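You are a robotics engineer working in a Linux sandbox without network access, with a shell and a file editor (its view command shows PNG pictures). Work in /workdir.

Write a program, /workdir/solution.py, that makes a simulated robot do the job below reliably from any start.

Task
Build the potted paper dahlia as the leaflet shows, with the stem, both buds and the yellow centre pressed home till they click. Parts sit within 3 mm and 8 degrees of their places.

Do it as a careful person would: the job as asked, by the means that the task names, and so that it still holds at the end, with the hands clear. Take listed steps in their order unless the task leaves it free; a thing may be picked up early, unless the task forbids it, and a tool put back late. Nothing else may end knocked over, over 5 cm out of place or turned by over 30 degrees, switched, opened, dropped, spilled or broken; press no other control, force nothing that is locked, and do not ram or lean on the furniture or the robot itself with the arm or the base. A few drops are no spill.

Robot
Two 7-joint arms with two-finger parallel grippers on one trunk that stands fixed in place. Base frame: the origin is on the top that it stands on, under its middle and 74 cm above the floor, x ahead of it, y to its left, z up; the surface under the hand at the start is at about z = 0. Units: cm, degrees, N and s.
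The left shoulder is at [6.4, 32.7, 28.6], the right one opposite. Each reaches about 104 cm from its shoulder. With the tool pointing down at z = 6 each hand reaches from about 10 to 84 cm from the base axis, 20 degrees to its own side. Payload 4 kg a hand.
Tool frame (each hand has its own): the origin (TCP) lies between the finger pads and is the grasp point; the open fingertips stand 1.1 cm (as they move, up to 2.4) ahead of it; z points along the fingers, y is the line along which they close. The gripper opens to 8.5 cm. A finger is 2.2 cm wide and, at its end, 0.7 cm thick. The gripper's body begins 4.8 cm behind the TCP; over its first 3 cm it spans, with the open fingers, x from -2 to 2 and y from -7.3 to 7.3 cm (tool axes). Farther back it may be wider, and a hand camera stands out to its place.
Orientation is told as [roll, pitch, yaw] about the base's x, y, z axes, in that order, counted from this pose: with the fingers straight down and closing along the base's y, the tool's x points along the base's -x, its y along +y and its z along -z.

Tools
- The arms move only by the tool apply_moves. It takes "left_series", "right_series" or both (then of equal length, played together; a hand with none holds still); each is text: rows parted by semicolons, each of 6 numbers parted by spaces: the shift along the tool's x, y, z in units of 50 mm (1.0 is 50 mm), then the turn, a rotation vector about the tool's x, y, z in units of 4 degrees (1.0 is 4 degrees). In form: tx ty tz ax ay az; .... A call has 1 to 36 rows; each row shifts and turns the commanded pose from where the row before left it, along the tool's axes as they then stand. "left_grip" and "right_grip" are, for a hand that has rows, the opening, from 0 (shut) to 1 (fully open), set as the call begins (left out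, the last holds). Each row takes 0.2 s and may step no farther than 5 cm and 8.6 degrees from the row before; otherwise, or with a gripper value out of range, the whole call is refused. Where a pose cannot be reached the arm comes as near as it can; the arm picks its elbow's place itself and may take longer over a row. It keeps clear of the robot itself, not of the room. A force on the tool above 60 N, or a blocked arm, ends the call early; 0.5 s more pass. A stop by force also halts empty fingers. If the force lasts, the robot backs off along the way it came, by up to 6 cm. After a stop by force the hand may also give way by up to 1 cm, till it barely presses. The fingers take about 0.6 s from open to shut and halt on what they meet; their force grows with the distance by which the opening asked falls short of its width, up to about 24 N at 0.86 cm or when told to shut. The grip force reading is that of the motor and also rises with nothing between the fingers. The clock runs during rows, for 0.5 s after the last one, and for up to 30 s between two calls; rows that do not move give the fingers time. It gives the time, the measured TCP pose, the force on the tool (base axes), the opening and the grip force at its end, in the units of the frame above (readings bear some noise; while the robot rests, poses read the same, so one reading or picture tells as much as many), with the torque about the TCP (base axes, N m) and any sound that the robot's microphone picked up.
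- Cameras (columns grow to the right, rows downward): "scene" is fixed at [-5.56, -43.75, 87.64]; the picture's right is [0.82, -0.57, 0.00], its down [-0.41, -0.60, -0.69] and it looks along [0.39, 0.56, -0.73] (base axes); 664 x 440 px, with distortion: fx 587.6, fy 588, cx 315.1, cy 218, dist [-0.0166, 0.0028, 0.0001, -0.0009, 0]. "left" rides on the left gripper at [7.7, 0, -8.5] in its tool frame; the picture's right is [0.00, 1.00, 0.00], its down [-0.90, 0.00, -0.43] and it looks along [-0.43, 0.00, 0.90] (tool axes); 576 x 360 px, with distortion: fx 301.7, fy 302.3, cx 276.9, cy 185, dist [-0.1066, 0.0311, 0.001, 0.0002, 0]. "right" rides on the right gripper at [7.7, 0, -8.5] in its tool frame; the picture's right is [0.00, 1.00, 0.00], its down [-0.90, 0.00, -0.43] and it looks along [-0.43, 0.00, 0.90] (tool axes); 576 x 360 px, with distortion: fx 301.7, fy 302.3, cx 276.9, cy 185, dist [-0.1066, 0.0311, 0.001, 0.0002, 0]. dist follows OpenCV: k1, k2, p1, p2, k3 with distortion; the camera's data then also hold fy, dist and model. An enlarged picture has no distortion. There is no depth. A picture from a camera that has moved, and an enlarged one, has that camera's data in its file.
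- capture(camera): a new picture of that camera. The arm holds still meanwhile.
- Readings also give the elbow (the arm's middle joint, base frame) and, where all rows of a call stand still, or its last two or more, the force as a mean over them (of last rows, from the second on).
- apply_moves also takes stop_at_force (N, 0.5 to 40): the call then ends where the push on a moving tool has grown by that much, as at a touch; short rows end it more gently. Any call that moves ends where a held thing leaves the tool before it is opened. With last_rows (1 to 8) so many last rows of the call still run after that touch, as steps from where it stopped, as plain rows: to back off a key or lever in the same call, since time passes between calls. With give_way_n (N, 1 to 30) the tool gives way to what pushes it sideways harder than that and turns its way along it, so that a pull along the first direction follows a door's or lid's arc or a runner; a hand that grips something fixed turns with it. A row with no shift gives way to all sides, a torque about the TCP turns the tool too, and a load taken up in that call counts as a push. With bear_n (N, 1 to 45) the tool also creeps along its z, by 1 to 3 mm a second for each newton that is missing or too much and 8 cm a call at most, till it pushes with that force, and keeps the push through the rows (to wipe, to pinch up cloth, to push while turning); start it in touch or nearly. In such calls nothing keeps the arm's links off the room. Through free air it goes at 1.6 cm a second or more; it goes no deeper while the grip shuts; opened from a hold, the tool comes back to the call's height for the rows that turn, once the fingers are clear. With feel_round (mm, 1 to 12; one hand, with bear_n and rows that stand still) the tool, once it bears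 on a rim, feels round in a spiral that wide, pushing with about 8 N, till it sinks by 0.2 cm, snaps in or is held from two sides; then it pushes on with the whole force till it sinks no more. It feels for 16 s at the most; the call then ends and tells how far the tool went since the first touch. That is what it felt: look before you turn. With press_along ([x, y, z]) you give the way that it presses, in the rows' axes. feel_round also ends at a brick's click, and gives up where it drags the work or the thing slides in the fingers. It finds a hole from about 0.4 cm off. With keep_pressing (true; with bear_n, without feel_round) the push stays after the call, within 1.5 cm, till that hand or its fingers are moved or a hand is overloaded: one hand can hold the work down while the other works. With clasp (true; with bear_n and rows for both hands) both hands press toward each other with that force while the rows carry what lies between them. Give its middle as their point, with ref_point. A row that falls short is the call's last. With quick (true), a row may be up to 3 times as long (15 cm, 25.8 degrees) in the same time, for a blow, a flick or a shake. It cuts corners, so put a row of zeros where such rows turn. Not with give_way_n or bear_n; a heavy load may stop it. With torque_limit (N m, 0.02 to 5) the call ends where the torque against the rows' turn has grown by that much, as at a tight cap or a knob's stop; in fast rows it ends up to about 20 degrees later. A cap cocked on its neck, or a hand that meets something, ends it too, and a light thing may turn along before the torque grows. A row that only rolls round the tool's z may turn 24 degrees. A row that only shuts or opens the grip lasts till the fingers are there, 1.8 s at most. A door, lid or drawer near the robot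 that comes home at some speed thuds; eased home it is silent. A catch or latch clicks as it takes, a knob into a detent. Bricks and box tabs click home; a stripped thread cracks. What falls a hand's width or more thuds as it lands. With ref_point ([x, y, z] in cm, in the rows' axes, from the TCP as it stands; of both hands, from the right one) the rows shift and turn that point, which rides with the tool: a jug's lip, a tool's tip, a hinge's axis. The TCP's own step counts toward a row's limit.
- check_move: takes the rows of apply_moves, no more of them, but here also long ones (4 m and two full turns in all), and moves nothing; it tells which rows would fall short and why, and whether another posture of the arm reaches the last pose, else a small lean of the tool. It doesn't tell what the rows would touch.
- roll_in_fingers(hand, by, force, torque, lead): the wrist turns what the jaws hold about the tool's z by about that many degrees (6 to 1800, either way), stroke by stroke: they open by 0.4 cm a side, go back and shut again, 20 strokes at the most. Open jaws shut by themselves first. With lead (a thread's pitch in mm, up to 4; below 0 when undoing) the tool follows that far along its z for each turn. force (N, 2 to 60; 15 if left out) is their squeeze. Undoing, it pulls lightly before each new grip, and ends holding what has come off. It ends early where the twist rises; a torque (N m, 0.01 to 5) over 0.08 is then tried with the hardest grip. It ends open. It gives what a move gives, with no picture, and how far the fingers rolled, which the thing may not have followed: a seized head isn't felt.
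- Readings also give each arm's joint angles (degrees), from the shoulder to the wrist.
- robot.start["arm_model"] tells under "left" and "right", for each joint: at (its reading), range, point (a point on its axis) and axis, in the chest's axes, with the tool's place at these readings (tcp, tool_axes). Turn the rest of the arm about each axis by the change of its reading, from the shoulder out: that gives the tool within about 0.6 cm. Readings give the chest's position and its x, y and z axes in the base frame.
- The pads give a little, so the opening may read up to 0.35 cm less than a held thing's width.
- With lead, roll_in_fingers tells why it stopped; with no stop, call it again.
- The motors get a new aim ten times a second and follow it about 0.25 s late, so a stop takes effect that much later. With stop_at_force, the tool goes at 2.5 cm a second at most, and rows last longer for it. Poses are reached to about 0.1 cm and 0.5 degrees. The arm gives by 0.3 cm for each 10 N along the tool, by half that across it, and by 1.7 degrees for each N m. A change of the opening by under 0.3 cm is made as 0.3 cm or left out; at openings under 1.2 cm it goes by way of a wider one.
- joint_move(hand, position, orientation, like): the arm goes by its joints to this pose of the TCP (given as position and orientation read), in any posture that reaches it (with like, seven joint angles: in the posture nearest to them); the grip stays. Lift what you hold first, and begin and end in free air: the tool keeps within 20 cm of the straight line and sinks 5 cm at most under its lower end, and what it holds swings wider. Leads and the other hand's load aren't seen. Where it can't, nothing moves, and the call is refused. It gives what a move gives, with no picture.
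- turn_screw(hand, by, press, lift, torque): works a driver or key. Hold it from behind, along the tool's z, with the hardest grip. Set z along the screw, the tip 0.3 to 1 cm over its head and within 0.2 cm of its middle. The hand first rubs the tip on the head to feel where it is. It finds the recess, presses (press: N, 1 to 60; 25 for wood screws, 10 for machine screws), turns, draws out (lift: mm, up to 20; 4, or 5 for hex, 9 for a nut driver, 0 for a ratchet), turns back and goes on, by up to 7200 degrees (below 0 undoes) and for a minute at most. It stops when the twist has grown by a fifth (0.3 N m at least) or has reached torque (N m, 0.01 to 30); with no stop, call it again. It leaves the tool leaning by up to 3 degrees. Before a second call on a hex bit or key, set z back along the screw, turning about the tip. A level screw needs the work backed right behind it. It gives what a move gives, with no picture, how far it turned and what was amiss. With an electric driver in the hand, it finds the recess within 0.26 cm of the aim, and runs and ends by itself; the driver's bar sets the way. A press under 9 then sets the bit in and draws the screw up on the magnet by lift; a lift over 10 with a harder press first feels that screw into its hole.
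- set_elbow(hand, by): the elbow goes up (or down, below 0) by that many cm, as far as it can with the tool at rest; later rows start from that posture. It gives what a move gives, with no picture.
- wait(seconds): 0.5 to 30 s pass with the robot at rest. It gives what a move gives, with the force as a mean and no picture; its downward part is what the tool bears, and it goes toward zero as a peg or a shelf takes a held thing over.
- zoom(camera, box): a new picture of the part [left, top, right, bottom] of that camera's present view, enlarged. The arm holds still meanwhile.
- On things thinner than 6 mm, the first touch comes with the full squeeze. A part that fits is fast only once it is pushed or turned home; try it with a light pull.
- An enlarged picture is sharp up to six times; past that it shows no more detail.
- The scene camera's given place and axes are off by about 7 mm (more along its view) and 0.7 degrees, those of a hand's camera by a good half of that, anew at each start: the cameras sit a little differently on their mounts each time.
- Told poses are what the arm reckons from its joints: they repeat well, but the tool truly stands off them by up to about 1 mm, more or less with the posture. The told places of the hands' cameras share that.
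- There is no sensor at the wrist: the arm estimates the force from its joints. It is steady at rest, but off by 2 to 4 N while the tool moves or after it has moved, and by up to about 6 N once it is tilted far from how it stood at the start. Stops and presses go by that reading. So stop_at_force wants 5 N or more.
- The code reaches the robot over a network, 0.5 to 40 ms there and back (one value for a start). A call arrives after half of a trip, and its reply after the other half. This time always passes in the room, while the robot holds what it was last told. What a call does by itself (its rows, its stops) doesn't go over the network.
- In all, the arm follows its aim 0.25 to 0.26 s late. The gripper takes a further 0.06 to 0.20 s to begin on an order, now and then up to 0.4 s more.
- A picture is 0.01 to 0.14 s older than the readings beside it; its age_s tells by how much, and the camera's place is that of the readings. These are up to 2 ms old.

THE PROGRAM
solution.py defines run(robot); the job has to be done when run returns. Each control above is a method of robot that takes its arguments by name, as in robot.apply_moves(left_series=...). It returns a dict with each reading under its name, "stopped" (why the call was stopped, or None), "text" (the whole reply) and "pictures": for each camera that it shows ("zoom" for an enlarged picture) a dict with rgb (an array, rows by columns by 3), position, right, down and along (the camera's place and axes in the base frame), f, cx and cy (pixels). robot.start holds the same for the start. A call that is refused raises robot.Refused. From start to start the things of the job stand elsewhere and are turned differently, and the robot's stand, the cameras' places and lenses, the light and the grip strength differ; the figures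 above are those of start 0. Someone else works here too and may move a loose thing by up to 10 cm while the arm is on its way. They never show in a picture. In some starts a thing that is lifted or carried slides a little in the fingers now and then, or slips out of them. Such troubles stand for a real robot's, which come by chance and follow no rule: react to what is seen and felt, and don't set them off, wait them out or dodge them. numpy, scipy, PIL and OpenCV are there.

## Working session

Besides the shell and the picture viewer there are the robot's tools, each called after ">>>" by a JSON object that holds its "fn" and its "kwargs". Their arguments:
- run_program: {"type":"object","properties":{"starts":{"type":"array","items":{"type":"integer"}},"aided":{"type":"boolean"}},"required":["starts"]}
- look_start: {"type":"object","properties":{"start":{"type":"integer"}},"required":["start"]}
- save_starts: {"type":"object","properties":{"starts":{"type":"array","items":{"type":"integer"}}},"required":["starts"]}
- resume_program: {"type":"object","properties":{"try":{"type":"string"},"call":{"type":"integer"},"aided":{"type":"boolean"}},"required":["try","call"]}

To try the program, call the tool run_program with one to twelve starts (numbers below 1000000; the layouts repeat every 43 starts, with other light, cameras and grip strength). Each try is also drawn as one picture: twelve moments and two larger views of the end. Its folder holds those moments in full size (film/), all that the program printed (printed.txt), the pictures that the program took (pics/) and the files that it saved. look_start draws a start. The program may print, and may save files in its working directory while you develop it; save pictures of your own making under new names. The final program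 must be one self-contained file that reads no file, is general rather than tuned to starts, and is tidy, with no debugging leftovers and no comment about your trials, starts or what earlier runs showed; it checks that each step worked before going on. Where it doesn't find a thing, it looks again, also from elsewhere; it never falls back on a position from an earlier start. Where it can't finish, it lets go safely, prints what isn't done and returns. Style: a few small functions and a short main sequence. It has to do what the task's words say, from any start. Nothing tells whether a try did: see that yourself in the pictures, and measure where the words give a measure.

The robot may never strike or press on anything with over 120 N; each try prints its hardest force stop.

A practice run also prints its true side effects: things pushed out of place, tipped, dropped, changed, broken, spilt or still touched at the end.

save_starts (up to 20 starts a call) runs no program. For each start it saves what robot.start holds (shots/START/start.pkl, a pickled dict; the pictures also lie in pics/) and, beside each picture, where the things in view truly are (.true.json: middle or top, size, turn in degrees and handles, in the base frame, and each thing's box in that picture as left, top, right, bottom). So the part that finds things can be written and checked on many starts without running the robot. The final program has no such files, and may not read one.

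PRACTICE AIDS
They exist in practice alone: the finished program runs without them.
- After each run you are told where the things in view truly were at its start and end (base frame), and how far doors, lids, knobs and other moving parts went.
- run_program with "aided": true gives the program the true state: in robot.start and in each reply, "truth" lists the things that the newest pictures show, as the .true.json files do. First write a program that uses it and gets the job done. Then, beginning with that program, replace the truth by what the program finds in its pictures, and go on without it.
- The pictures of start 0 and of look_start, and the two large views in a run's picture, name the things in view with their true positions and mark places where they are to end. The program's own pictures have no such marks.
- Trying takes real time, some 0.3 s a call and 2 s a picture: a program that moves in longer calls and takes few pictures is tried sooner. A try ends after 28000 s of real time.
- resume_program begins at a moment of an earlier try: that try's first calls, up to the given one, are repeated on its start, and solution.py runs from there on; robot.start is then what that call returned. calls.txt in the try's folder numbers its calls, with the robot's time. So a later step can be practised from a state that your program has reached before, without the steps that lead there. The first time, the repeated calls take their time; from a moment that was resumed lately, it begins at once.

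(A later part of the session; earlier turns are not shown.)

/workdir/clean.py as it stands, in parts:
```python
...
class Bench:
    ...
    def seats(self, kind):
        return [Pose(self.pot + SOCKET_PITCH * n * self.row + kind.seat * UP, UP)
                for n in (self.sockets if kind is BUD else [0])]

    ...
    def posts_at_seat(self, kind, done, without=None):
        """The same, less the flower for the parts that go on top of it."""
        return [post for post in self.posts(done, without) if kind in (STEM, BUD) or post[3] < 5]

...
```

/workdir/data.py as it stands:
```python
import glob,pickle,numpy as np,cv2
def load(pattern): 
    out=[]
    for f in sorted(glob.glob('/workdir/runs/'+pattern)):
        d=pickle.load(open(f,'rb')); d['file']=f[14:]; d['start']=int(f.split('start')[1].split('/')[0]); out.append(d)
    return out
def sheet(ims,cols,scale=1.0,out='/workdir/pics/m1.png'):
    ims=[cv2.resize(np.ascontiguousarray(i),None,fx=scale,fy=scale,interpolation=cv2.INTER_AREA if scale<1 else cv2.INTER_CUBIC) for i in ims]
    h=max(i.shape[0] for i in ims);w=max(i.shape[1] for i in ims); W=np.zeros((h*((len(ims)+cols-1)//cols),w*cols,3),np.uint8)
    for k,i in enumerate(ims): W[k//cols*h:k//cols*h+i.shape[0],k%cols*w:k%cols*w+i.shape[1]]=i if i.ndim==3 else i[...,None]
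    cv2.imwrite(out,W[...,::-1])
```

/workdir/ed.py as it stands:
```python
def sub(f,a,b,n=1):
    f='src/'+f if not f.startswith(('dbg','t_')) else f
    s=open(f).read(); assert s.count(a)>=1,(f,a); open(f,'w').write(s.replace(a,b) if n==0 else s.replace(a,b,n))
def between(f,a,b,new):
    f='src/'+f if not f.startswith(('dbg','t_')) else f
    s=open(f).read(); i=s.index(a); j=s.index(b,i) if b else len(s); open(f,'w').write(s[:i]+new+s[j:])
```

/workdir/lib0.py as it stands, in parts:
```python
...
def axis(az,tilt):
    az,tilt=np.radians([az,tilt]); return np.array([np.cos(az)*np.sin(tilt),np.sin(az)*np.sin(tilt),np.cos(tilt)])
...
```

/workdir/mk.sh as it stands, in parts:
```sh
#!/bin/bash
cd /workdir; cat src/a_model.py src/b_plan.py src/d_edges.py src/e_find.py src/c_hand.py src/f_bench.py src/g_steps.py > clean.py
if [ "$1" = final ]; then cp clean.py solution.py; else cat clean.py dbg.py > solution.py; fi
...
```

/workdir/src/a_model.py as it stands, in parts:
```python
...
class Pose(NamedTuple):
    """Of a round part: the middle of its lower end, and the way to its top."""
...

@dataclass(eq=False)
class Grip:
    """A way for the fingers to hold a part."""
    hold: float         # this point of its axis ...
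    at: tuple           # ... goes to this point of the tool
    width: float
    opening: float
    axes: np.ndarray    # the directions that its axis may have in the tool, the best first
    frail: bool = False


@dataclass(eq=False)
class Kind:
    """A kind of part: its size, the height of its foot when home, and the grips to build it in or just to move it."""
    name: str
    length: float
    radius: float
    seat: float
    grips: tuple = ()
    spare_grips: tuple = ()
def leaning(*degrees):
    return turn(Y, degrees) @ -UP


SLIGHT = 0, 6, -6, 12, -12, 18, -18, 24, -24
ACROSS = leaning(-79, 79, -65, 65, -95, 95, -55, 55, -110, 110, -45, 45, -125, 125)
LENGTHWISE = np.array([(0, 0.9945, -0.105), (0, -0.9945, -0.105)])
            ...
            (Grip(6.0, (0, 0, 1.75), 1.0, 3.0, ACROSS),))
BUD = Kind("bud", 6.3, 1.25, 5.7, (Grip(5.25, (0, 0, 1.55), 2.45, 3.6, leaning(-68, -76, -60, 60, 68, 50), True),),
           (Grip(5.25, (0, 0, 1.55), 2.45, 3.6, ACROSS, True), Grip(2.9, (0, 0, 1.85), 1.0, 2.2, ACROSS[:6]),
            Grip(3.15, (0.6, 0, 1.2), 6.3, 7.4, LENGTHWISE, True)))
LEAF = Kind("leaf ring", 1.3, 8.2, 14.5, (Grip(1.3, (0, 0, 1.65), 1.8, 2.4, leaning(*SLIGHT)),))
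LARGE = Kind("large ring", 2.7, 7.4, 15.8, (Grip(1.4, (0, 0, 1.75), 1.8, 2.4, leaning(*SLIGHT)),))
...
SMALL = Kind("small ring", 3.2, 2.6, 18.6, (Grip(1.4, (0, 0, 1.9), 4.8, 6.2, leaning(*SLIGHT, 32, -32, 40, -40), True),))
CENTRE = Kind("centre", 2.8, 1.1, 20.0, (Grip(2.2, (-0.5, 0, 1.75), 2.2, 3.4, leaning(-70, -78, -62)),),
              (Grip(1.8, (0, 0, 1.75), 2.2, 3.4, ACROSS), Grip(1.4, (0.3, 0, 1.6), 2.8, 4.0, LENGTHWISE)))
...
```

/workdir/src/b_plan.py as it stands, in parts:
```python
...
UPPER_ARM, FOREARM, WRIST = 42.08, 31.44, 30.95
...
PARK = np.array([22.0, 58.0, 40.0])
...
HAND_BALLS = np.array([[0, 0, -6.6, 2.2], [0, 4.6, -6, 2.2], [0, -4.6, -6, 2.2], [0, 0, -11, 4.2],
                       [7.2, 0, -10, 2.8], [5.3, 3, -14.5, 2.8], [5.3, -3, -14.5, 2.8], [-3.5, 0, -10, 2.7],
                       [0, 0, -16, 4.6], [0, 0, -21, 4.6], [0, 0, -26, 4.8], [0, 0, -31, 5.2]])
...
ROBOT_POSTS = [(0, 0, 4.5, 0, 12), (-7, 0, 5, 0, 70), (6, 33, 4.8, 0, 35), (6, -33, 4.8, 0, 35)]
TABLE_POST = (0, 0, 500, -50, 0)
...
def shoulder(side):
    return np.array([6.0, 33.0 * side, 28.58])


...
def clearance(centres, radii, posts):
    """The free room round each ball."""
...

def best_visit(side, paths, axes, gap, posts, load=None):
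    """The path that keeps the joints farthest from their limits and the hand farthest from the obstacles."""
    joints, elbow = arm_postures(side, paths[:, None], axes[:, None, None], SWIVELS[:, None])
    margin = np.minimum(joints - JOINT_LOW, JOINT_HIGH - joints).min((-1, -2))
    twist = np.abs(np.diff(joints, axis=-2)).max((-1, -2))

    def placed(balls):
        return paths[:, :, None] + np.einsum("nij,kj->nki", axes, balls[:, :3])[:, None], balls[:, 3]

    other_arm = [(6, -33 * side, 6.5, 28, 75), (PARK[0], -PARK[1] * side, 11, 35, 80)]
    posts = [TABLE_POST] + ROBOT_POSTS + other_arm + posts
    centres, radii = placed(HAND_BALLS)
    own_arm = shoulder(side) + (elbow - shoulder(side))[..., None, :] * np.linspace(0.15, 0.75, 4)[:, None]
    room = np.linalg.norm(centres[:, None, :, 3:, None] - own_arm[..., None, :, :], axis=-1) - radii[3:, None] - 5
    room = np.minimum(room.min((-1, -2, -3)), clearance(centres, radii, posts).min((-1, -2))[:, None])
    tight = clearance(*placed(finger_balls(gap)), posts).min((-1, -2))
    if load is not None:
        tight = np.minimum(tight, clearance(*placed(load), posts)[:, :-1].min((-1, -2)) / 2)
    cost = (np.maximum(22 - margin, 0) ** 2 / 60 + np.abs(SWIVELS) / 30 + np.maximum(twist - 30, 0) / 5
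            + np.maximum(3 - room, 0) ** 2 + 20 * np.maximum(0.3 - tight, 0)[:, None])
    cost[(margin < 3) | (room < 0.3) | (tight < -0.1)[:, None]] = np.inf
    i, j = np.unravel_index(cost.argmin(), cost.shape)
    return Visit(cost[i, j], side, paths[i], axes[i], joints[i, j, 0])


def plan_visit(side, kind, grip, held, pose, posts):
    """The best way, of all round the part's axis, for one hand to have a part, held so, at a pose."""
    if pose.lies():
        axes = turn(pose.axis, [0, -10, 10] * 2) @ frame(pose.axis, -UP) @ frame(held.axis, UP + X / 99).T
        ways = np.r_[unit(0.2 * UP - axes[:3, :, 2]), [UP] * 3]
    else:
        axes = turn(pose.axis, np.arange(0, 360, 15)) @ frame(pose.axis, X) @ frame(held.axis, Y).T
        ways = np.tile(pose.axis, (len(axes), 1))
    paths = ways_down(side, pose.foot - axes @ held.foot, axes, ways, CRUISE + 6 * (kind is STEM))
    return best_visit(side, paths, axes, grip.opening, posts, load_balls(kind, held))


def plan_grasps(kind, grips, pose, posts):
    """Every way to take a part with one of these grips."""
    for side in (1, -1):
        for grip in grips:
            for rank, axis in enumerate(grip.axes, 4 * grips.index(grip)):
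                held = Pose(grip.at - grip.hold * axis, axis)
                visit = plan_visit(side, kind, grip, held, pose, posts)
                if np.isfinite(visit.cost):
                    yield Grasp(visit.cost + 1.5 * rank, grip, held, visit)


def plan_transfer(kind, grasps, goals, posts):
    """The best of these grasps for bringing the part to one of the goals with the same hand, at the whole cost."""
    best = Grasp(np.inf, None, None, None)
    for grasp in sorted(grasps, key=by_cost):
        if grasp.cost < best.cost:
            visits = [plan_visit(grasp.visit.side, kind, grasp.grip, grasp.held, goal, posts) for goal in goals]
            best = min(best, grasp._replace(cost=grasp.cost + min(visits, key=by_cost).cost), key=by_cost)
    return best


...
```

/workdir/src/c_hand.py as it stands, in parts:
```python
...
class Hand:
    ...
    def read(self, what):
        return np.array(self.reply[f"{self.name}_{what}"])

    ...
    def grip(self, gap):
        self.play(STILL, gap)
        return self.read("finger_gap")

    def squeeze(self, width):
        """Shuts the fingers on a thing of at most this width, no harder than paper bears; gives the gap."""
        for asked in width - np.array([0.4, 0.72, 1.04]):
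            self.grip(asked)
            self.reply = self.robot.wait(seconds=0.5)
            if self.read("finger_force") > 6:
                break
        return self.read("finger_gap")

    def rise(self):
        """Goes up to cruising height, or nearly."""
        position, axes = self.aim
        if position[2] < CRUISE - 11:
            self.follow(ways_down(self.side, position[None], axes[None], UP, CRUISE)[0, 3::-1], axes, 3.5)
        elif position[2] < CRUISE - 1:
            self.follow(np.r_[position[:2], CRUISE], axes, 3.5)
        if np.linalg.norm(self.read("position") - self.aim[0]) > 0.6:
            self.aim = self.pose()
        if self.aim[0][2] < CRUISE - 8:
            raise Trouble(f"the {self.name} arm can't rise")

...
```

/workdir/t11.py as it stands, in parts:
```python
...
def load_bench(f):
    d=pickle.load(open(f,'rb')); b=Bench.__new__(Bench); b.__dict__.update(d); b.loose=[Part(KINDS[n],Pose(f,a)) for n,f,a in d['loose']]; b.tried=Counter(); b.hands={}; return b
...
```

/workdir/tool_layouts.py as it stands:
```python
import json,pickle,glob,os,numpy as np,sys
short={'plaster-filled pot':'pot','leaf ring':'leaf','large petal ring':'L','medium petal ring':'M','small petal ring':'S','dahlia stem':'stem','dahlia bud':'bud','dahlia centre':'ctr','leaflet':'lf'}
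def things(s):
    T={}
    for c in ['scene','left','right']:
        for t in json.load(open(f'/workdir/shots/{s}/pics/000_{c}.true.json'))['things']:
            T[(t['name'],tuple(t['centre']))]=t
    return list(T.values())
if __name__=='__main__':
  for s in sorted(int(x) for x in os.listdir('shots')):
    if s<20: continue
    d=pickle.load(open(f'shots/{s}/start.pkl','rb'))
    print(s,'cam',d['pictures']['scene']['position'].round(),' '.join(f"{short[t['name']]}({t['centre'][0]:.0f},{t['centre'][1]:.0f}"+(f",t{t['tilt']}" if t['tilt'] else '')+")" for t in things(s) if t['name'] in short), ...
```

```bash
cd /workdir && cat x1.py; ls; ls tries 2>/dev/null | tail -30; cat tr.py lv.py
```

```text
def _run(robot):
    bench=Bench(robot); clear_hands(bench); bench.survey()
    for kind,lean,xt,gap in [(MEDIUM,0,0,2.3),(MEDIUM,12,.5,2.3),(MEDIUM,24,.8,2.3),(MEDIUM,-24,-.8,2.3),(MEDIUM,40,.95,2.3),(MEDIUM,24,.5,2.3),(LARGE,0,0,2.4),(LARGE,24,.8,2.4),(LEAF,0,0,2.4),(LEAF,24,.8,2.4)]:
        part=[p for p in bench.loose if p.kind is kind][0]; grip=kind.grips[0]
        axis=leaning(lean)[0]; held=Pose(np.array([xt,0,2.37])+0.5*axis-grip.hold*axis,axis)
        visit=min((plan_visit(s,kind,grip,held,part.pose,bench.posts(0,part)) for s in(1,-1)),key=by_cost)
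        hand=bench.use(visit.side); hand.approach(visit,gap)
        pose,q=measure(hand,kind,part.pose,.3); position,axes=tool_pose(visit.axes,held,pose)
        hand.move(position+4*UP,axes); hand.touch(position+.8*UP,step=.5); hand.touch(position-.6*UP); z1=hand.read('position')[2]-position[2]
        hand.follow(hand.aim[0]-.3*UP,axes,.5); hand.reply=robot.wait(seconds=.5); z2=hand.read('position')[2]-position[2]; f2=hand.read('wrist_force')[2]
        g=hand.grip(0); hand.reply=robot.wait(seconds=.5); z3=hand.read('position')[2]-position[2]; f3=hand.read('wrist_force')[2]
        h=Pose((pose.foot-hand.pose()[0])@axes,axis); hand.load=Load(kind,Grasp(0,grip,h,visit),h,h,pose)
        _log('EXP',kind.name,lean,xt,f'engage at touch {.5-z1:.2f} pressed {.5-z2:.2f} F{f2:.0f} shut {.5-z3:.2f} F{f3:.0f} gap {g}')
        try:
            hand.move(position+4*UP,step=1.5); check_grip(hand)
            P,A=hand.pose(); t=_true(kind,P); top=(np.array(t['centre'])+(grip.hold-kind.length/2)*UP-P)@A
            _log('EXP   true engagement',round((2.38-top[2])/np.cos(np.radians(lean)),2),'tilt',t['tilt'])
            for i in range(3): hand.move([position+14*UP,position+4*UP],step=4.9)
            check_grip(hand)
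            hand.touch(position+.8*UP,step=.5); hand.touch(position-.1*UP); let_go(hand)
        except Trouble as e: _log('EXP',e); hand.grip(3)
        hand.move(hand.aim[0]+4*UP); hand.move(visit.path[3]); part.pose,q=measure(hand,kind,pose,.5)
    hand.grip(0); hand.reply=robot.wait(seconds=.5); _log('EXP empty force',hand.read('finger_force'))
clean.py
data.py
dbg.py
ed.py
ex.py
last.sh
lib0.py
lv.py
mk.sh
mont.py
o.txt
o1.txt
o2.txt
pics
pr.sh
runs
shots
slides.py
solution.py
src
src_027
start0
t1.py
t10.py
t11.py
t2.py
t3.py
t4.py
t5.py
t6.py
t7.py
t8.py
t9.py
t_cal.py
t_col.py
t_find.py
t_lf.py
t_near.py
t_near2.py
t_near3.py
t_off.py
t_plan.py
t_plan2.py
t_room.py
t_shape.py
t_sock.py
t_st.py
t_sv.py
tool_layouts.py
tr.py
tv.py
x1.py
import sys,re
# context before each trouble
run=sys.argv[1]; n=int(sys.argv[2]) if len(sys.argv)>2 else 6; mx=int(sys.argv[3]) if len(sys.argv)>3 else 99
L=[l.rstrip() for l in open(f'runs/{run}/log.txt')]
L=[l for l in L if not re.search(r'measure v\d+ \w+ [a-z ]+ 0\.5 ',l)]
keep=set(); k=0
for i,l in enumerate(L):
    if 'TROUBLE' in l and k<mx:
        k+=1; j=i
        while j>0 and 'TAKE' not in L[j] and i-j<n: j-=1
        keep|=set(range(j,i+1))
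for i in sorted(keep):
    l=L[i].replace("stopped in row","row").replace(" heard None","").replace("'stop_at_force': 6","touch").replace(" hand)",")"); print(re.sub(r' +',' ',l)[:190])
"""live-run helpers"""
import pickle,glob,sys,numpy as np,cv2
from data import sheet
from clean import *
import clean as c
NAMES={'dahlia stem':STEM,'dahlia bud':BUD,'leaf ring':LEAF,'large petal ring':LARGE,'medium petal ring':MEDIUM,'small petal ring':SMALL,'dahlia centre':CENTRE,'plaster-filled pot':POT}
KINDS={k.name:k for k in NAMES.values()}
def V(run,n):
    d=pickle.load(open(f'/workdir/runs/{run}/v{n:03d}.pkl','rb')); v=View(d,d['eye'],d['axes'],d['wood']); v.d=d; return v
def fits(run):
    out=[]
    with open(f'/workdir/runs/{run}/fits.pkl','rb') as f:
        while True:
            try: out.append(pickle.load(f))
            except EOFError: return out
def draw(v,P=None,col=(0,255,255),gamma=.75,label=None,im=None):
    if im is None: im=(255*np.clip(v.rgb/255,0,1)**gamma).astype(np.uint8).copy()
    if P is not None:
        for u in v.pixels(P):
            if np.abs(u).max()<5000: cv2.circle(im,tuple(int(x) for x in np.round(u*16)),20,col,-1,cv2.LINE_AA,4)
    if label: cv2.putText(im,label,(4,16),0,.55,(255,255,255),2); cv2.putText(im,label,(4,16),0,.55,(0,0,0),1)
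    return im
def show(items,cols=3,scale=.75):
    ims=[]
    for run,n in items:
        v=V(run,n); F=[f for f in fits(run) if n in f['views']]; P=None
        if F: f=max(F,key=lambda f:f['match']); P=round_edges(Shape(*f['shape']),Pose(*f['pose']),v.eye)[0]
        ims.append(draw(v,P,label=f'{run[4:]} v{n}'))
    sheet(ims,cols,scale)
if __name__=='__main__':
    it=[];run=None
    for a in sys.argv[1:]:
        if 'start' in a: run=a
        else: it.append((run,int(a)))
    show(it)
```

```bash
cd /workdir && ls runs | tail -30; grep EXP runs/029*/log.txt | cut -c1-150; cat runs/028_start4/log.txt | grep -v "measure v[0-9]* [a-z]* [a-z ]* 0.5" | cut -c1-200 | head -90
```

```text
026_start0
026_start1
026_start10
026_start11
026_start2
026_start3
026_start4
026_start5
026_start6
026_start7
026_start8
026_start9
027_start1
027_start3
027_start4
027_start5
028_start0
028_start10
028_start11
028_start2
028_start20
028_start36
028_start37
028_start4
028_start6
028_start7
028_start8
028_start9
029_start0
029_start4
runs/029_start0/log.txt:[ 58   85] EXP medium ring 0 0 engage at touch 0.34 pressed 0.38 F4 shut 0.45 F4 gap 1.77
runs/029_start0/log.txt:[ 60   86] EXP   true engagement 0.47 tilt 0
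runs/029_start0/log.txt:[ 81  115] EXP medium ring 12 0.5 engage at touch 0.85 pressed 0.94 F9 shut 0.61 F16 gap 0.81
runs/029_start0/log.txt:[ 83  117] EXP the medium ring does not lie in the fingers as it should
runs/029_start0/log.txt:[ 98  135] EXP medium ring 24 0.8 engage at touch 0.50 pressed 0.55 F7 shut 0.50 F7 gap 0.0
runs/029_start0/log.txt:[ 99  136] EXP the medium ring slipped out of the fingers
runs/029_start0/log.txt:[114  163] EXP medium ring -24 -0.8 engage at touch 0.59 pressed 0.63 F6 shut 0.53 F9 gap 0.72
runs/029_start0/log.txt:[116  164] EXP the medium ring does not lie in the fingers as it should
runs/029_start0/log.txt:[131  192] EXP medium ring 40 0.95 engage at touch 0.48 pressed 0.64 F4 shut 0.64 F4 gap 0.0
runs/029_start0/log.txt:[132  193] EXP the medium ring slipped out of the fingers
runs/029_start0/log.txt:[147  212] EXP medium ring 24 0.5 engage at touch 0.48 pressed 0.56 F6 shut 0.34 F10 gap 0.81
runs/029_start0/log.txt:[149  213] EXP the medium ring does not lie in the fingers as it should
runs/029_start0/log.txt:[164  243] EXP large ring 0 0 engage at touch 0.60 pressed 0.61 F7 shut 0.66 F4 gap 1.77
runs/029_start0/log.txt:[166  244] EXP   true engagement 0.62 tilt 0
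runs/029_start0/log.txt:[187  275] EXP large ring 24 0.8 engage at touch 0.63 pressed 0.64 F7 shut 0.69 F4 gap 1.8
runs/029_start0/log.txt:[189  276] EXP   true engagement 0.62 tilt 0
runs/029_start4/log.txt:[ 59   74] EXP medium ring 0 0 engage at touch 0.40 pressed 0.44 F9 shut 0.50 F9 gap 1.8
runs/029_start4/log.txt:[ 61   75] EXP   true engagement 0.47 tilt 0
runs/029_start4/log.txt:[ 83  122] EXP medium ring 12 0.5 engage at touch 0.44 pressed 0.49 F7 shut 0.51 F6 gap 1.77
runs/029_start4/log.txt:[ 85  123] EXP   true engagement 0.37 tilt 0
runs/029_start4/log.txt:[107  169] EXP medium ring 24 0.8 engage at touch 0.50 pressed 0.55 F8 shut 0.60 F6 gap 1.77
runs/029_start4/log.txt:[109  170] EXP   true engagement 0.58 tilt 0
runs/029_start4/log.txt:[130  207] EXP medium ring -24 -0.8 engage at touch 0.54 pressed 0.59 F6 shut 0.64 F5 gap 1.77
runs/029_start4/log.txt:[132  208] EXP   true engagement 0.61 tilt 1
runs/029_start4/log.txt:[153  245] EXP medium ring 40 0.95 engage at touch 0.51 pressed 0.56 F6 shut 0.64 F4 gap 1.77
runs/029_start4/log.txt:[155  246] EXP   true engagement 0.56 tilt 0
runs/029_start4/log.txt:[176  275] EXP medium ring 24 0.5 engage at touch 0.30 pressed 0.35 F7 shut 0.37 F7 gap 1.77
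runs/029_start4/log.txt:[178  276] EXP   true engagement 0.35 tilt 0
runs/029_start4/log.txt:[200  330] EXP large ring 0 0 engage at touch 0.60 pressed 0.60 F6 shut 0.65 F5 gap 1.71
runs/029_start4/log.txt:[202  332] EXP   true engagement 0.63 tilt 1
runs/029_start4/log.txt:[223  368] EXP large ring 24 0.8 engage at touch 0.63 pressed 0.68 F6 shut 0.71 F5 gap 1.8
runs/029_start4/log.txt:[225  369] EXP   true engagement 0.62 tilt 0
runs/029_start4/log.txt:[247  418] EXP leaf ring 0 0 engage at touch 0.77 pressed 0.78 F6 shut 0.78 F5 gap 1.68
runs/029_start4/log.txt:[249  419] EXP   true engagement 0.74 tilt 0
runs/029_start4/log.txt:[270  449] EXP leaf ring 24 0.8 engage at touch 0.80 pressed 0.84 F8 shut 0.83 F7 gap 1.68
runs/029_start4/log.txt:[272  450] EXP   true engagement 0.52 tilt 0
runs/029_start4/log.txt:[284  466] EXP empty force 19.5
[  9   14] pot v4 (35.47 10.80 0.00) (0.83 0.56 0.00) q 0.63
[ 49   51] TAKE bud 1 cost 12.0 width 1.0 lean -79 (38.1 -3.7 2.6)
[ 53   64] measure v41 left bud 0.3 q 0.49 mid (37.67 -3.63 0.79) tilt 79 az 44 ERR (-0.23 -0.13 -0.01) tilt 80 yaw -11.0
[ 61   79] carried cost 0.1 (49.2 36.2 2.7)
[ 61   79] PUT DOWN bud (51.2 38.2 0.2)
[ 69   89] TAKE centre 1 cost 1.6 width 2.2 lean 79 (45.9 -0.9 2.8)
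[ 72   99] measure v44 left centre 0.3 q 0.42 mid (46.24 -1.08 1.07) tilt 84 az -47 ERR (0.04 -0.08 0.07) tilt 84 yaw -47.0
[ 80  115] carried cost 0.1 (49.2 0.5 2.9)
[ 80  115] PUT DOWN centre (48.6 -1.3 0.9)
[ 88  124] TAKE stem 1 cost 1.3 width 0.6 lean -0 (39.6 -15.4 13.0)
[ 91  135] measure v47 left stem 0.3 q 0.47 mid (39.64 -15.62 8.63) tilt 0 az -180 ERR (0.04 -0.12 0.03) tilt 0 yaw -86.0
[ 98  145] grip v48 stem q 0.50 F 22.0 gap 0.61 at (-0.05 -0.00 -0.02) lean (0.2 0.1) tilt 0 TRUE (-0.13 0.02 4.44) tilt 0 err (0.09 -0.03 -0.06)
[100  156] carried cost 0.5 (35.5 10.8 17.7)
[103  159] seat v49 q 0.64 (35.32 11.09 5.40) moved (-0.15 0.29 0.00) ERR (-0.08 -0.01) tilt 0
[104  159] grip v50 stem q 0.43 F 22.2 gap 0.61 at (-0.06 -0.00 -0.01) lean (0.2 0.1) tilt 0 TRUE (-0.08 0.05 4.47) tilt 0 err (0.03 -0.06 -0.08)
[107  168]     left {'bear_n': 30} (35.44 10.97 16.93) F (-4 0 30) gap 0.61 heard snap | None
[108  170] entered (0.09 -0.17 -0.76)
[111  175] TAKE bud 1 cost 1.8 width 2.45 lean -68 (47.1 34.1 2.7)
[114  194] measure v51 left bud 0.3 q 0.46 mid (48.96 35.81 0.80) tilt 79 az 44 ERR (-0.04 -0.19 -0.00) tilt 80 yaw -12.0
[119  201]    squeezed gap 2.35 force 8.6
[122  205] grip v52 bud q 0.48 F 8.4 gap 2.35 at (0.00 0.00 1.53) lean (-70.2 -0.6) tilt 81 TRUE (-2.04 0.04 2.27) tilt 81 err (0.07 -0.02 -0.03)
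[124  211] carried cost 1.0 (38.2 14.2 11.5)
[127  214] seat v53 q 0.65 (37.85 12.68 5.70) moved (0.04 -0.09 0.00) 
[128  214] grip v54 bud q 0.51 F 8.2 gap 2.35 at (-0.07 0.00 1.61) lean (-70.3 -0.6) tilt 0 TRUE (-2.04 -0.02 2.22) tilt 0 err (-0.01 0.04 0.10)
[130  218] entered (-0.06 -0.04 0.81)
[134  226]     left {'stop_at_force': 6} (38.06 13.60 13.76) F (3 -1 0) gap 0.0 heard None | stopped in row 19 (left hand): FORCE
[135  228]     left {'bear_n': 18} (37.95 13.47 13.50) F (2 -1 19) gap 0.0 heard snap | None
[138  233] TAKE bud 1 cost 6.7 width 2.45 lean -68 (33.4 -33.9 2.7)
[141  244] measure v55 left bud 0.3 q 0.53 mid (35.55 -32.85 0.80) tilt 79 az 40 ERR (0.05 -0.15 -0.00) tilt 79 yaw 40.0
[146  251]    squeezed gap 2.41 force 8.6
[149  255] grip v56 bud q 0.39 F 7.8 gap 2.41 at (-0.01 0.00 1.72) lean (-68.9 -0.6) tilt 80 TRUE (-2.02 0.04 2.43) tilt 80 err (0.05 -0.01 0.05)
[151  268] carried cost 1.0 (31.5 8.5 11.6)
[154  271] seat v57 q 0.65 (32.92 9.34 5.70) moved (0.04 0.02 0.00) 
[155  271] grip v58 bud q 0.49 F 8.7 gap 2.41 at (-0.02 0.00 1.75) lean (-69.3 -0.7) tilt 1 TRUE (-1.94 -0.05 2.43) tilt 0 err (-0.04 0.08 0.06)
[157  275] entered (-0.03 -0.04 0.81)
[161  283]     left {'stop_at_force': 6} (32.01 8.83 13.78) F (2 2 2) gap 0.0 heard None | stopped in row 18 (left hand): FORCE
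[162  285]     left {'bear_n': 18} (32.09 8.90 13.55) F (3 3 19) gap 0.0 heard snap | None
[165  290] TAKE leaf ring -1 cost 0.5 width 1.8 lean -0 (22.9 30.5 3.0)
[169  322] measure v59 right leaf ring 0.3 q 0.41 mid (22.73 30.80 0.69) tilt 0 az -180 ERR (0.03 -0.40 -0.01) tilt 0 yaw 87.0
[176  332] grip v60 leaf ring q 0.32 F 23.6 gap 1.68 at (0.10 0.01 1.52) lean (0.5 0.1) tilt 0 TRUE (-0.25 -0.41 2.25) tilt 0 err (0.35 0.42 -0.08)
[178  348] carried cost 0.2 (35.5 11.1 17.3)
[185  354] seat v62 q 0.24 (35.33 11.01 14.50) moved (-0.07 -0.01 0.00) ERR (-0.07 0.01) tilt 0
[186  354] grip v63 leaf ring q 0.32 F 24.2 gap 1.68 at (0.10 0.01 1.53) lean (0.4 -0.1) tilt 0 TRUE (-0.21 -0.39 2.40) tilt 1 err (0.31 0.40 -0.23)
[189  367]     right {'stop_at_force': 6} (35.38 11.05 17.44) F (-2 0 1) gap 1.68 heard None | stopped in row 13 (right hand): FORCE
[189  367] entered (-0.03 0.01 0.11)
[192  372] TAKE large ring 1 cost 0.0 width 1.8 lean -0 (17.2 -14.8 3.2)
[196  392] measure v64 left large ring 0.3 q 0.41 mid (17.28 -14.97 1.40) tilt 0 az -180 ERR (0.08 -0.07 0.10) tilt 0 yaw 165.0
[203  401] grip v65 large ring q 0.41 F 24.1 gap 1.71 at (-0.05 0.01 1.76) lean (-0.6 -0.0) tilt 1 TRUE (-0.14 -0.03 1.83) tilt 0 err (0.09 0.04 -0.02)
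[205  408] carried cost 0.0 (35.3 11.0 19.0)
[212  415] seat v67 q 0.38 (35.41 11.09 15.80) moved (0.08 0.08 0.00) ERR (0.01 -0.01) tilt 0
[213  415] grip v68 large ring q 0.41 F 23.3 gap 1.71 at (-0.05 -0.00 1.76) lean (-0.4 0.1) tilt 0 TRUE (-0.15 0.06 1.86) tilt 1 err (0.10 -0.07 -0.05)
[216  426] entered (-0.02 -0.01 0.01)
[219  430] TAKE medium ring -1 cost 0.3 width 1.8 lean -0 (18.9 2.0 3.4)
[223  455] measure v69 right medium ring 0.3 q 0.43 mid (18.87 2.26 1.64) tilt 0 az -180 ERR (-0.13 0.06 0.04) tilt 0 yaw 10.0
[230  465] grip v70 medium ring q 0.42 F 23.8 gap 1.77 at (-0.11 0.01 2.00) lean (-1.1 0.1) tilt 1 TRUE (-0.04 0.12 1.82) tilt 0 err (-0.06 -0.11 -0.02)
[232  469] carried cost 0.1 (35.4 11.2 20.6)
[239  476] seat v72 q 0.38 (35.36 11.09 17.20) moved (-0.05 -0.00 0.00) ERR (-0.04 -0.01) tilt 0
[240  476] grip v73 medium ring q 0.44 F 23.7 gap 1.77 at (-0.12 0.01 2.01) lean (-1.0 0.3) tilt 0 TRUE (-0.08 0.15 1.82) tilt 1 err (-0.04 -0.14 -0.01)
[242  485] entered (0.07 0.05 -0.02)
[245  493] TAKE small ring -1 cost 0.5 width 4.8 lean -0 (39.8 27.2 3.3)
[248  499] measure v74 right small ring 0.3 q 0.37 mid (39.67 27.58 1.64) tilt 0 az -180 ERR (0.07 -0.02 0.04) tilt 0 yaw -175.0
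[253  506]    squeezed gap 4.93 force 12.5
[256  510] grip v75 small ring q 0.39 F 12.7 gap 4.93 at (-0.03 0.02 1.81) lean (0.0 0.2) tilt 0 TRUE (-0.01 0.08 1.54) tilt 1 err (-0.02 -0.05 0.07)
[258  515] carried cost 0.2 (35.3 11.1 21.8)
[265  523] seat v77 q 0.33 (35.36 11.00 18.60) moved (-0.00 -0.10 0.00) ERR (-0.04 -0.10) tilt 0
[266  523] grip v78 small ring q 0.36 F 12.8 gap 4.93 at (0.04 0.02 1.71) lean (1.2 -0.6) tilt 1 TRUE (0.04 0.02 1.62) tilt 1 err (-0.01 0.00 -0.11)
[268  530] entered (0.03 0.01 0.08)
[271  534] TAKE centre 1 cost 1.2 width 2.2 lean -70 (49.3 1.6 2.7)
[275  556] measure v79 left centre 0.3 q 0.46 mid (48.94 0.15 1.06) tilt 84 az -107 ERR (0.04 0.05 0.06) tilt 84 yaw -177.0
[282  565] grip v80 centre q 0.41 F 24.0 gap 2.15 at (-0.57 0.01 1.79) lean (-70.0 -1.2) tilt 84 TRUE (-1.38 0.02 2.12) tilt 84 err (0.06 0.01 -0.05)
[284  571] carried cost 0.2 (34.1 10.2 23.4)
[287  575] seat v81 q 0.34 (35.41 11.05 20.00) moved (0.05 0.05 0.00) ERR (0.01 -0.05) tilt 0
[288  575] grip v82 centre q 0.41 F 24.2 gap 2.15 at (-0.62 0.02 1.84) lean (-70.3 -1.3) tilt 0 TRUE (-1.46 0.04 2.12) tilt 1 err (0.08 -0.00 -0.00)
[290  579] entered (0.03 0.05 0.20)
[294  587]     left {'stop_at_force': 6} (34.56 10.63 24.66) F (2 1 2) gap 0.0 heard None | stopped in row 18 (left hand): FORCE
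[295  589]     left {'bear_n': 18} (34.61 10.65 24.32) F (2 2 18) gap 0.0 heard snap | None
[299  608] END real 878 cpu 49 pictures 82
```

```bash
cd /workdir && grep -h "REFUSED\|TROUBLE\|TAKE" runs/028_start10/log.txt | cut -c1-220 | head -40; echo; grep -h "squeezed" runs/02[678]*/log.txt | awk '{print $(NF-2), $NF}' | sort -n | tr '\n' ';'; cat t11.py; cat t_room.py
```

```text
[ 52   66] TAKE stem -1 cost 1.3 width 0.6 lean -0 (39.3 -15.4 13.0)
[ 75  119] TAKE bud -1 cost 2.3 width 2.45 lean -76 (42.8 17.7 2.7)
[102  175] TAKE bud -1 cost 8.3 width 2.45 lean -76 (45.9 -1.1 2.7)
[114  198] REFUSED joint_move it found no way there; nothing moved
[116  205] REFUSED joint_move it found no way there; nothing moved
[116  205] TROUBLE carry the right arm found no way: it found no way there; nothing moved
[142  257] TAKE bud -1 cost 9.3 width 2.45 lean 68 (45.9 -0.9 2.7)
[154  277] REFUSED joint_move it found no way there; nothing moved
[156  282] REFUSED joint_move it found no way there; nothing moved
[156  282] TROUBLE carry the right arm found no way: it found no way there; nothing moved
[182  329] TAKE bud -1 cost 10.5 width 2.45 lean -76 (45.7 -0.9 2.7)
[194  352] REFUSED joint_move it found no way there; nothing moved
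[196  358] REFUSED joint_move it found no way there; nothing moved
[196  358] TROUBLE carry the right arm found no way: it found no way there; nothing moved
[222  409] TAKE bud 1 cost 12.9 width 2.45 lean -76 (45.8 -0.8 2.7)
[235  439] REFUSED joint_move it found no way there; nothing moved
[237  447] REFUSED joint_move it found no way there; nothing moved
[237  447] TROUBLE carry the left arm found no way: it found no way there; nothing moved
[263  502] TAKE bud 1 cost 13.2 width 2.45 lean 68 (46.1 -0.7 2.7)
[276  525] REFUSED joint_move it found no way there; nothing moved
[278  529] REFUSED joint_move it found no way there; nothing moved
[278  529] TROUBLE carry the left arm found no way: it found no way there; nothing moved
[304  574] TAKE bud -1 cost 13.2 width 2.45 lean 68 (46.0 -0.6 2.7)
[316  594] REFUSED joint_move it found no way there; nothing moved
[318  599] REFUSED joint_move it found no way there; nothing moved
[318  599] TROUBLE carry the right arm found no way: it found no way there; nothing moved

2.13 22.7;2.2 15.6;2.24 17.2;2.28 15.5;2.29 18.4;2.31 19.6;2.34 14.5;2.34 6.4;2.34 8.8;2.35 13.6;2.35 17.1;2.35 21.6;2.35 8.6;2.35 8.6;2.35 9.8;2.36 10.3;2.36 12.8;2.36 14.6;2.36 17.1;2.36 17.1;2.37 10.4;2.37 10.9;2.37 18.5;2.38 15.6;2.38 15.8;2.38 6.2;2.38 6.6;2.38 7.1;2.38 7.5;2.38 7.8;2.38 7.8;2.38 7.9;2.39 13.9;2.39 14.4;2.4 13.2;2.4 14.4;2.4 18.0;2.4 18.0;2.4 18.2;2.4 18.6;2.41 11.2;2.41 12.2;2.41 16.7;2.41 7.9;2.41 8.0;2.41 8.2;2.41 8.6;2.41 9.3;2.42 12.7;2.42 15.0;2.42 20.8;2.42 6.8;2.43 6.6;2.43 6.9;2.44 9.9;2.45 10.4;2.45 10.9;2.45 8.4;4.67 9.1;4.69 10.8;4.72 7.4;4.76 18.3;4.8 16.2;4.8 16.9;4.84 12.5;4.84 18.3;4.87 14.0;4.88 17.5;4.93 12.5;5.98 14.6;6.01 9.2;from lv import *
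np.set_printoptions(precision=1,suppress=True)
def load_bench(f):
    d=pickle.load(open(f,'rb')); b=Bench.__new__(Bench); b.__dict__.update(d); b.loose=[Part(KINDS[n],Pose(f,a)) for n,f,a in d['loose']]; b.tried=Counter(); b.hands={}; return b
if __name__=='__main__':
    b=load_bench('runs/028_start10/bench116.pkl'); print(b.pot,b.row,b.sockets)
    g=BUD.grips[0]
    for side in (1,-1):
      for l in (-76,-68,68):
        ax=leaning(l)[0]; v=plan_visit(side,BUD,g,Pose(g.at-g.hold*ax,ax),b.seats(BUD)[0],b.posts_at_seat(BUD,2))
        print(side,l,round(v.cost,1),v.path[0],v.path[-1],'z',v.axes[:,2],v.joints,'wrist',v.path[0]-WRIST*v.axes[:,2])
import sys,time
import clean as c
from clean import *
from tool_layouts import things
NAMES={'dahlia stem':STEM,'dahlia bud':BUD,'leaf ring':LEAF,'large petal ring':LARGE,'medium petal ring':MEDIUM,'small petal ring':SMALL,'dahlia centre':CENTRE}
FIX={(37.9,-3.5):44,(46.7,-20.1):90,(37.6,-15.8):82}
def tpose(t,k):
    if k is BUD and t['tilt']>=80: t=dict(t,yaw=FIX.get(tuple(t['centre'][:2]),t['yaw']))
    az,ti=np.radians([t['yaw']+180,t['tilt']]); a=np.array([np.cos(az)*np.sin(ti),np.sin(az)*np.sin(ti),np.cos(ti)])
    p=np.array(t['centre'])-a*k.length/2; p[2]=RESTS.get(k,[(0,0)])[0][0]; return Pose(p,a)
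def bench(s):
    b=Bench.__new__(Bench); T=things(s); pot=[t for t in T if 'pot' in t['name']][0]
    b.pot=np.array(pot['centre'])*[1,1,0]; b.row=turn(UP,pot['yaw'])@X; b.done=0; b.sockets={1,-1}; b.tried=Counter(); b.leaflet=[];b.block=[]; b.hands={1:1,-1:-1}
    b.loose=[Part(NAMES[t['name']],tpose(t,NAMES[t['name']])) for t in T if t['name'] in NAMES]
    for t in T:
        if t['name']=='leaflet': k=turn(UP,t['yaw']+90)@X; b.leaflet=leaflet_posts(np.array(t['centre'])-9.65*k,k)
        if t['name']=='drilled block': b.block=block_posts(np.array(t['centre']),turn(UP,t['yaw'])@X)
    return b
out=[]; cur={}
lean=lambda h:np.degrees(np.arctan2(-h.axis[0],-h.axis[2]))
def take(b,p,g): b.loose.remove(p); cur['k']=p.kind; out.append(f'[move {p.kind.name[:3]} w{g.grip.width} {lean(g.held):.0f}/{g.cost:.0f}]')
c.take=take; c.carry=lambda h,g,p:(g[0],None); c.put_down=lambda b,h,s,v:b.loose.append(Part(cur['k'],s))
def layout(s):
    b=bench(s); out.clear(); t0=time.time()
    for k in ORDER:
        make_room(b)
        P=[(plan_part(b,p,b.done),p) for p in b.loose if p.kind is k]
        if not P: out.append('absent'); b.done+=1; continue
        g,p=min(P,key=lambda p:p[0].cost); b.loose.remove(p)
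        if np.isfinite(g.cost):
            v=g.visit; out.append(f"{k.name[:3]}:{'RL'[v.side>0]}{lean(g.held):.0f}/{g.cost:.0f}")
            if k is BUD: q=min(b.seats(k),key=lambda q:plan_visit(v.side,k,g.grip,g.held,q,b.posts_at_seat(k,b.done)).cost); b.sockets.remove(round((q.foot-b.pot)@b.row/3))
        else: out.append(k.name+':NONE')
        b.done+=1
    print(s,' '.join(out),f'{time.time()-t0:.0f}s',flush=True)
if __name__=='__main__':
    for s in map(int,sys.argv[1:]): layout(s)
```

```bash
cd /workdir && rm -rf src_028 && cp -r src src_028 && cat > e1.py <<'EOF'
from ed import *
# ---- model
between('a_model.py','@dataclass(eq=False)\nclass Grip','@dataclass(eq=False)\nclass Kind','''@dataclass(eq=False)
class Grip:
    """A way for the fingers to hold a part."""
    hold: float         # this point of its axis ...
    at: np.ndarray      # ... goes to this point of the tool: one for all of the axes, or one for each
    width: float
    opening: float
    axes: np.ndarray    # the directions that its axis may have in the tool, the best first
    frail: bool = False

    def poses(self):
        """The poses that the part may have in the tool."""
        return [Pose(foot, axis) for foot, axis in zip(self.at - self.hold * self.axes, self.axes)]

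    def release(self):
        return max(self.width + 0.6, 2.4)


''')
between('a_model.py','SLIGHT = 0,','ACROSS =','''def by_hub(top, depth):
    """The fingertips reach so deep over the top of a ring's hub; when they lean, their lower corners do."""
    leans = np.array([0, 16, -16, 24, -24, 32, -32, 40, -40])
    tips = np.outer(np.sign(leans), 0.85 * X) + (0, 0, 2.37)
    return Grip(top, tips + depth * leaning(*leans), 1.8, 2.35, leaning(*leans))


''')
between('a_model.py','LEAF = Kind','CENTRE = Kind','''LEAF = Kind("leaf ring", 1.3, 8.2, 14.5, (by_hub(1.3, 0.75),))
LARGE = Kind("large ring", 2.7, 7.4, 15.8, (by_hub(1.4, 0.62),))
MEDIUM = Kind("medium ring", 3.2, 5.3, 17.2, (by_hub(1.4, 0.5),))
SMALL = Kind("small ring", 3.2, 2.6, 18.6,
             (Grip(1.4, (0, 0, 1.9), 4.95, 6.2, leaning(0, 8, -8, 16, -16, 24, -24, 32, -32, 40, -40), True),))
''')
sub('a_model.py','leaning(-68, -76, -60, 60, 68, 50), True),),','leaning(-68, -76, -60, 60, 68, 50, 40), True),),')
# ---- planner
between('b_plan.py','    centres, radii = placed(HAND_BALLS)','    tight = clearance(','''    centres, radii = placed(HAND_BALLS)
    upper_arm = shoulder(side) + (elbow - shoulder(side))[..., None, :] * np.linspace(0.15, 0.75, 4)[:, None]
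    wrist = centres[:, None, :, -1]
    room = np.linalg.norm(centres[:, None, :, 3:, None] - upper_arm[..., None, :, :], axis=-1) - radii[3:, None] - 5
    room = np.minimum(room.min((-1, -2, -3)), clearance(centres, radii, posts).min((-1, -2))[:, None])
    room = np.minimum(room, clearance(np.linspace(elbow, wrist, 4)[:-1], 5, robot).min((0, -1)))
''')
between('b_plan.py','    other_arm = [','    centres, radii = placed','''    robot = ROBOT_POSTS + [(6, -33 * side, 6.5, 28, 75), (PARK[0], -PARK[1] * side, 11, 35, 80)]  # with the other arm
    posts = [TABLE_POST] + robot + posts
''')
sub('b_plan.py','''            + np.maximum(3 - room, 0) ** 2 + 20 * np.maximum(0.3 - tight, 0)[:, None])
''','''            + np.maximum(3 - room, 0) ** 2 + 20 * np.maximum(0.3 - tight, 0)[:, None]
            + np.maximum(-wrist[..., 0].min(-1) - 3, 0) ** 2 / 12)
''')
sub('b_plan.py','def plan_visit(side, kind, grip, held, pose, posts):','def plan_visit(side, kind, gap, held, pose, posts):')
sub('b_plan.py','best_visit(side, paths, axes, grip.opening, posts,','best_visit(side, paths, axes, gap, posts,')
between('b_plan.py','            for rank, axis in enumerate','                if np.isfinite(visit.cost)','''            for rank, held in enumerate(grip.poses(), 4 * grips.index(grip)):
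                visit = plan_visit(side, kind, grip.opening, held, pose, posts)
''')
sub('b_plan.py','''            visits = [plan_visit(grasp.visit.side, kind, grasp.grip, grasp.held, goal, posts) for goal in goals]
''','''            side, gap = grasp.visit.side, grasp.grip.release()
            visits = [plan_visit(side, kind, gap, grasp.held, goal, posts) for goal in goals]
''')
# ---- hand
between('c_hand.py','    def squeeze(','    def rise(','''    def squeeze(self, width):
        """Shuts the fingers on a resting thing of about this width, firmly but no harder than paper bears."""
        for asked in width - np.arange(0.32, 1.2, 0.13):
            self.grip(width + 0.3)  # the opening can't be changed in small steps
            self.grip(asked)
            self.reply = self.robot.wait(seconds=0.5)
            if self.read("finger_force") > 11:
                break
        return self.read("finger_gap")

''')
EOF
python3 e1.py && ./mk.sh && sed -i 's/g.grip,g.held,q/g.grip.release(),g.held,q/' t_room.py && cat > t12.py <<'EOF'
from t11 import *
b=load_bench('runs/028_start10/bench116.pkl'); print(b.pot,b.row,b.sockets)
g=BUD.grips[0]
for side in (1,-1):
  for h in g.poses():
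    v=plan_visit(side,BUD,g.release(),h,b.seats(BUD)[0],b.posts_at_seat(BUD,2))
    print(side,round(np.degrees(np.arctan2(-h.axis[0],-h.axis[2]))),round(v.cost,1),v.path[0],'z',v.axes[:,2],v.joints,'wrist',v.path[0]-WRIST*v.axes[:,2])
EOF
python3 t12.py
```

```text
1076 clean.py
[13.8 18.7  0. ] [1. 0. 0.] {-1}
1 -68 25.2 [ 9.4 18.2 39. ] z [ 0.9  0.2 -0.4] [ 162.8   12.5   30.   116.7   28.4  111.5 -149.6] wrist [-18.3  10.8  50.6]
1 -76 28.6 [ 9.3 18.2 39. ] z [ 0.9  0.3 -0.2] [ 162.5   18.7   30.   118.7   29.4  111.1 -150.2] wrist [-19.7  10.4  46.5]
1 -60 20.1 [12.1 18.9 39. ] z [-0.8 -0.2 -0.5] [-26.2  10.2 -45.  112.6 -25.9 110.6 145.6] wrist [38.  25.9 54.5]
1 60 11.1 [12.1 18.6 39. ] z [-0.9  0.  -0.5] [-12.5  15.3 -45.  107.5 -22.3 112.1 -35.2] wrist [38.9 18.6 54.5]
1 68 25.2 [ 9.4 18.2 39. ] z [ 0.9  0.2 -0.4] [162.8  12.5  30.  116.7  28.4 111.5  30.4] wrist [-18.3  10.8  50.6]
1 50 13.1 [ 9.7 18.3 39. ] z [ 0.7  0.2 -0.6] [132.7  -1.1   0.  113.   26.  111.1  32.1] wrist [-13.2  12.2  58.9]
1 40 11.6 [ 8.7 16.8 39. ] z [ 0.6  0.2 -0.8] [127.8  -4.7   0.  109.1  24.1 107.8  37.9] wrist [-10.6  11.7  62.7]
-1 -68 28.3 [ 9.4 18.2 39. ] z [ 0.9  0.2 -0.4] [ 145.3   37.6   45.    84.9   44.4   74.6 -106.9] wrist [-18.3  10.8  50.6]
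-1 -76 25.9 [ 9.3 18.2 39. ] z [ 0.9  0.3 -0.2] [ 146.7   41.3   45.    87.7   50.2   75.1 -113.5] wrist [-19.7  10.4  46.5]
-1 -60 inf [11.4 20.3 39. ] z [ 0.   0.9 -0.5] [ 33.5   0.1 -45.  120.9 -92.7   9.9  98.6] wrist [11.4 -6.5 54.5]
-1 60 7.2 [12.1 18.6 39. ] z [-0.9  0.  -0.5] [ 41.   50.5 -45.   51.2 -25.7 102.6 -80.7] wrist [38.9 18.6 54.5]
-1 68 28.3 [ 9.4 18.2 39. ] z [ 0.9  0.2 -0.4] [145.3  37.6  45.   84.9  44.4  74.6  73.1] wrist [-18.3  10.8  50.6]
-1 50 inf [ 9.9  5.2 39. ] z [ 0.  -0.8 -0.6] [ 72.8  50.8 -45.   40.8  19.1 145.5 -18.8] wrist [ 9.9 28.9 58.9]
-1 40 inf [10.   6.9 39. ] z [ 0.  -0.6 -0.8] [ 72.2  47.2 -45.   40.8  21.7 139.2 -15.5] wrist [10.  26.8 62.7]
```

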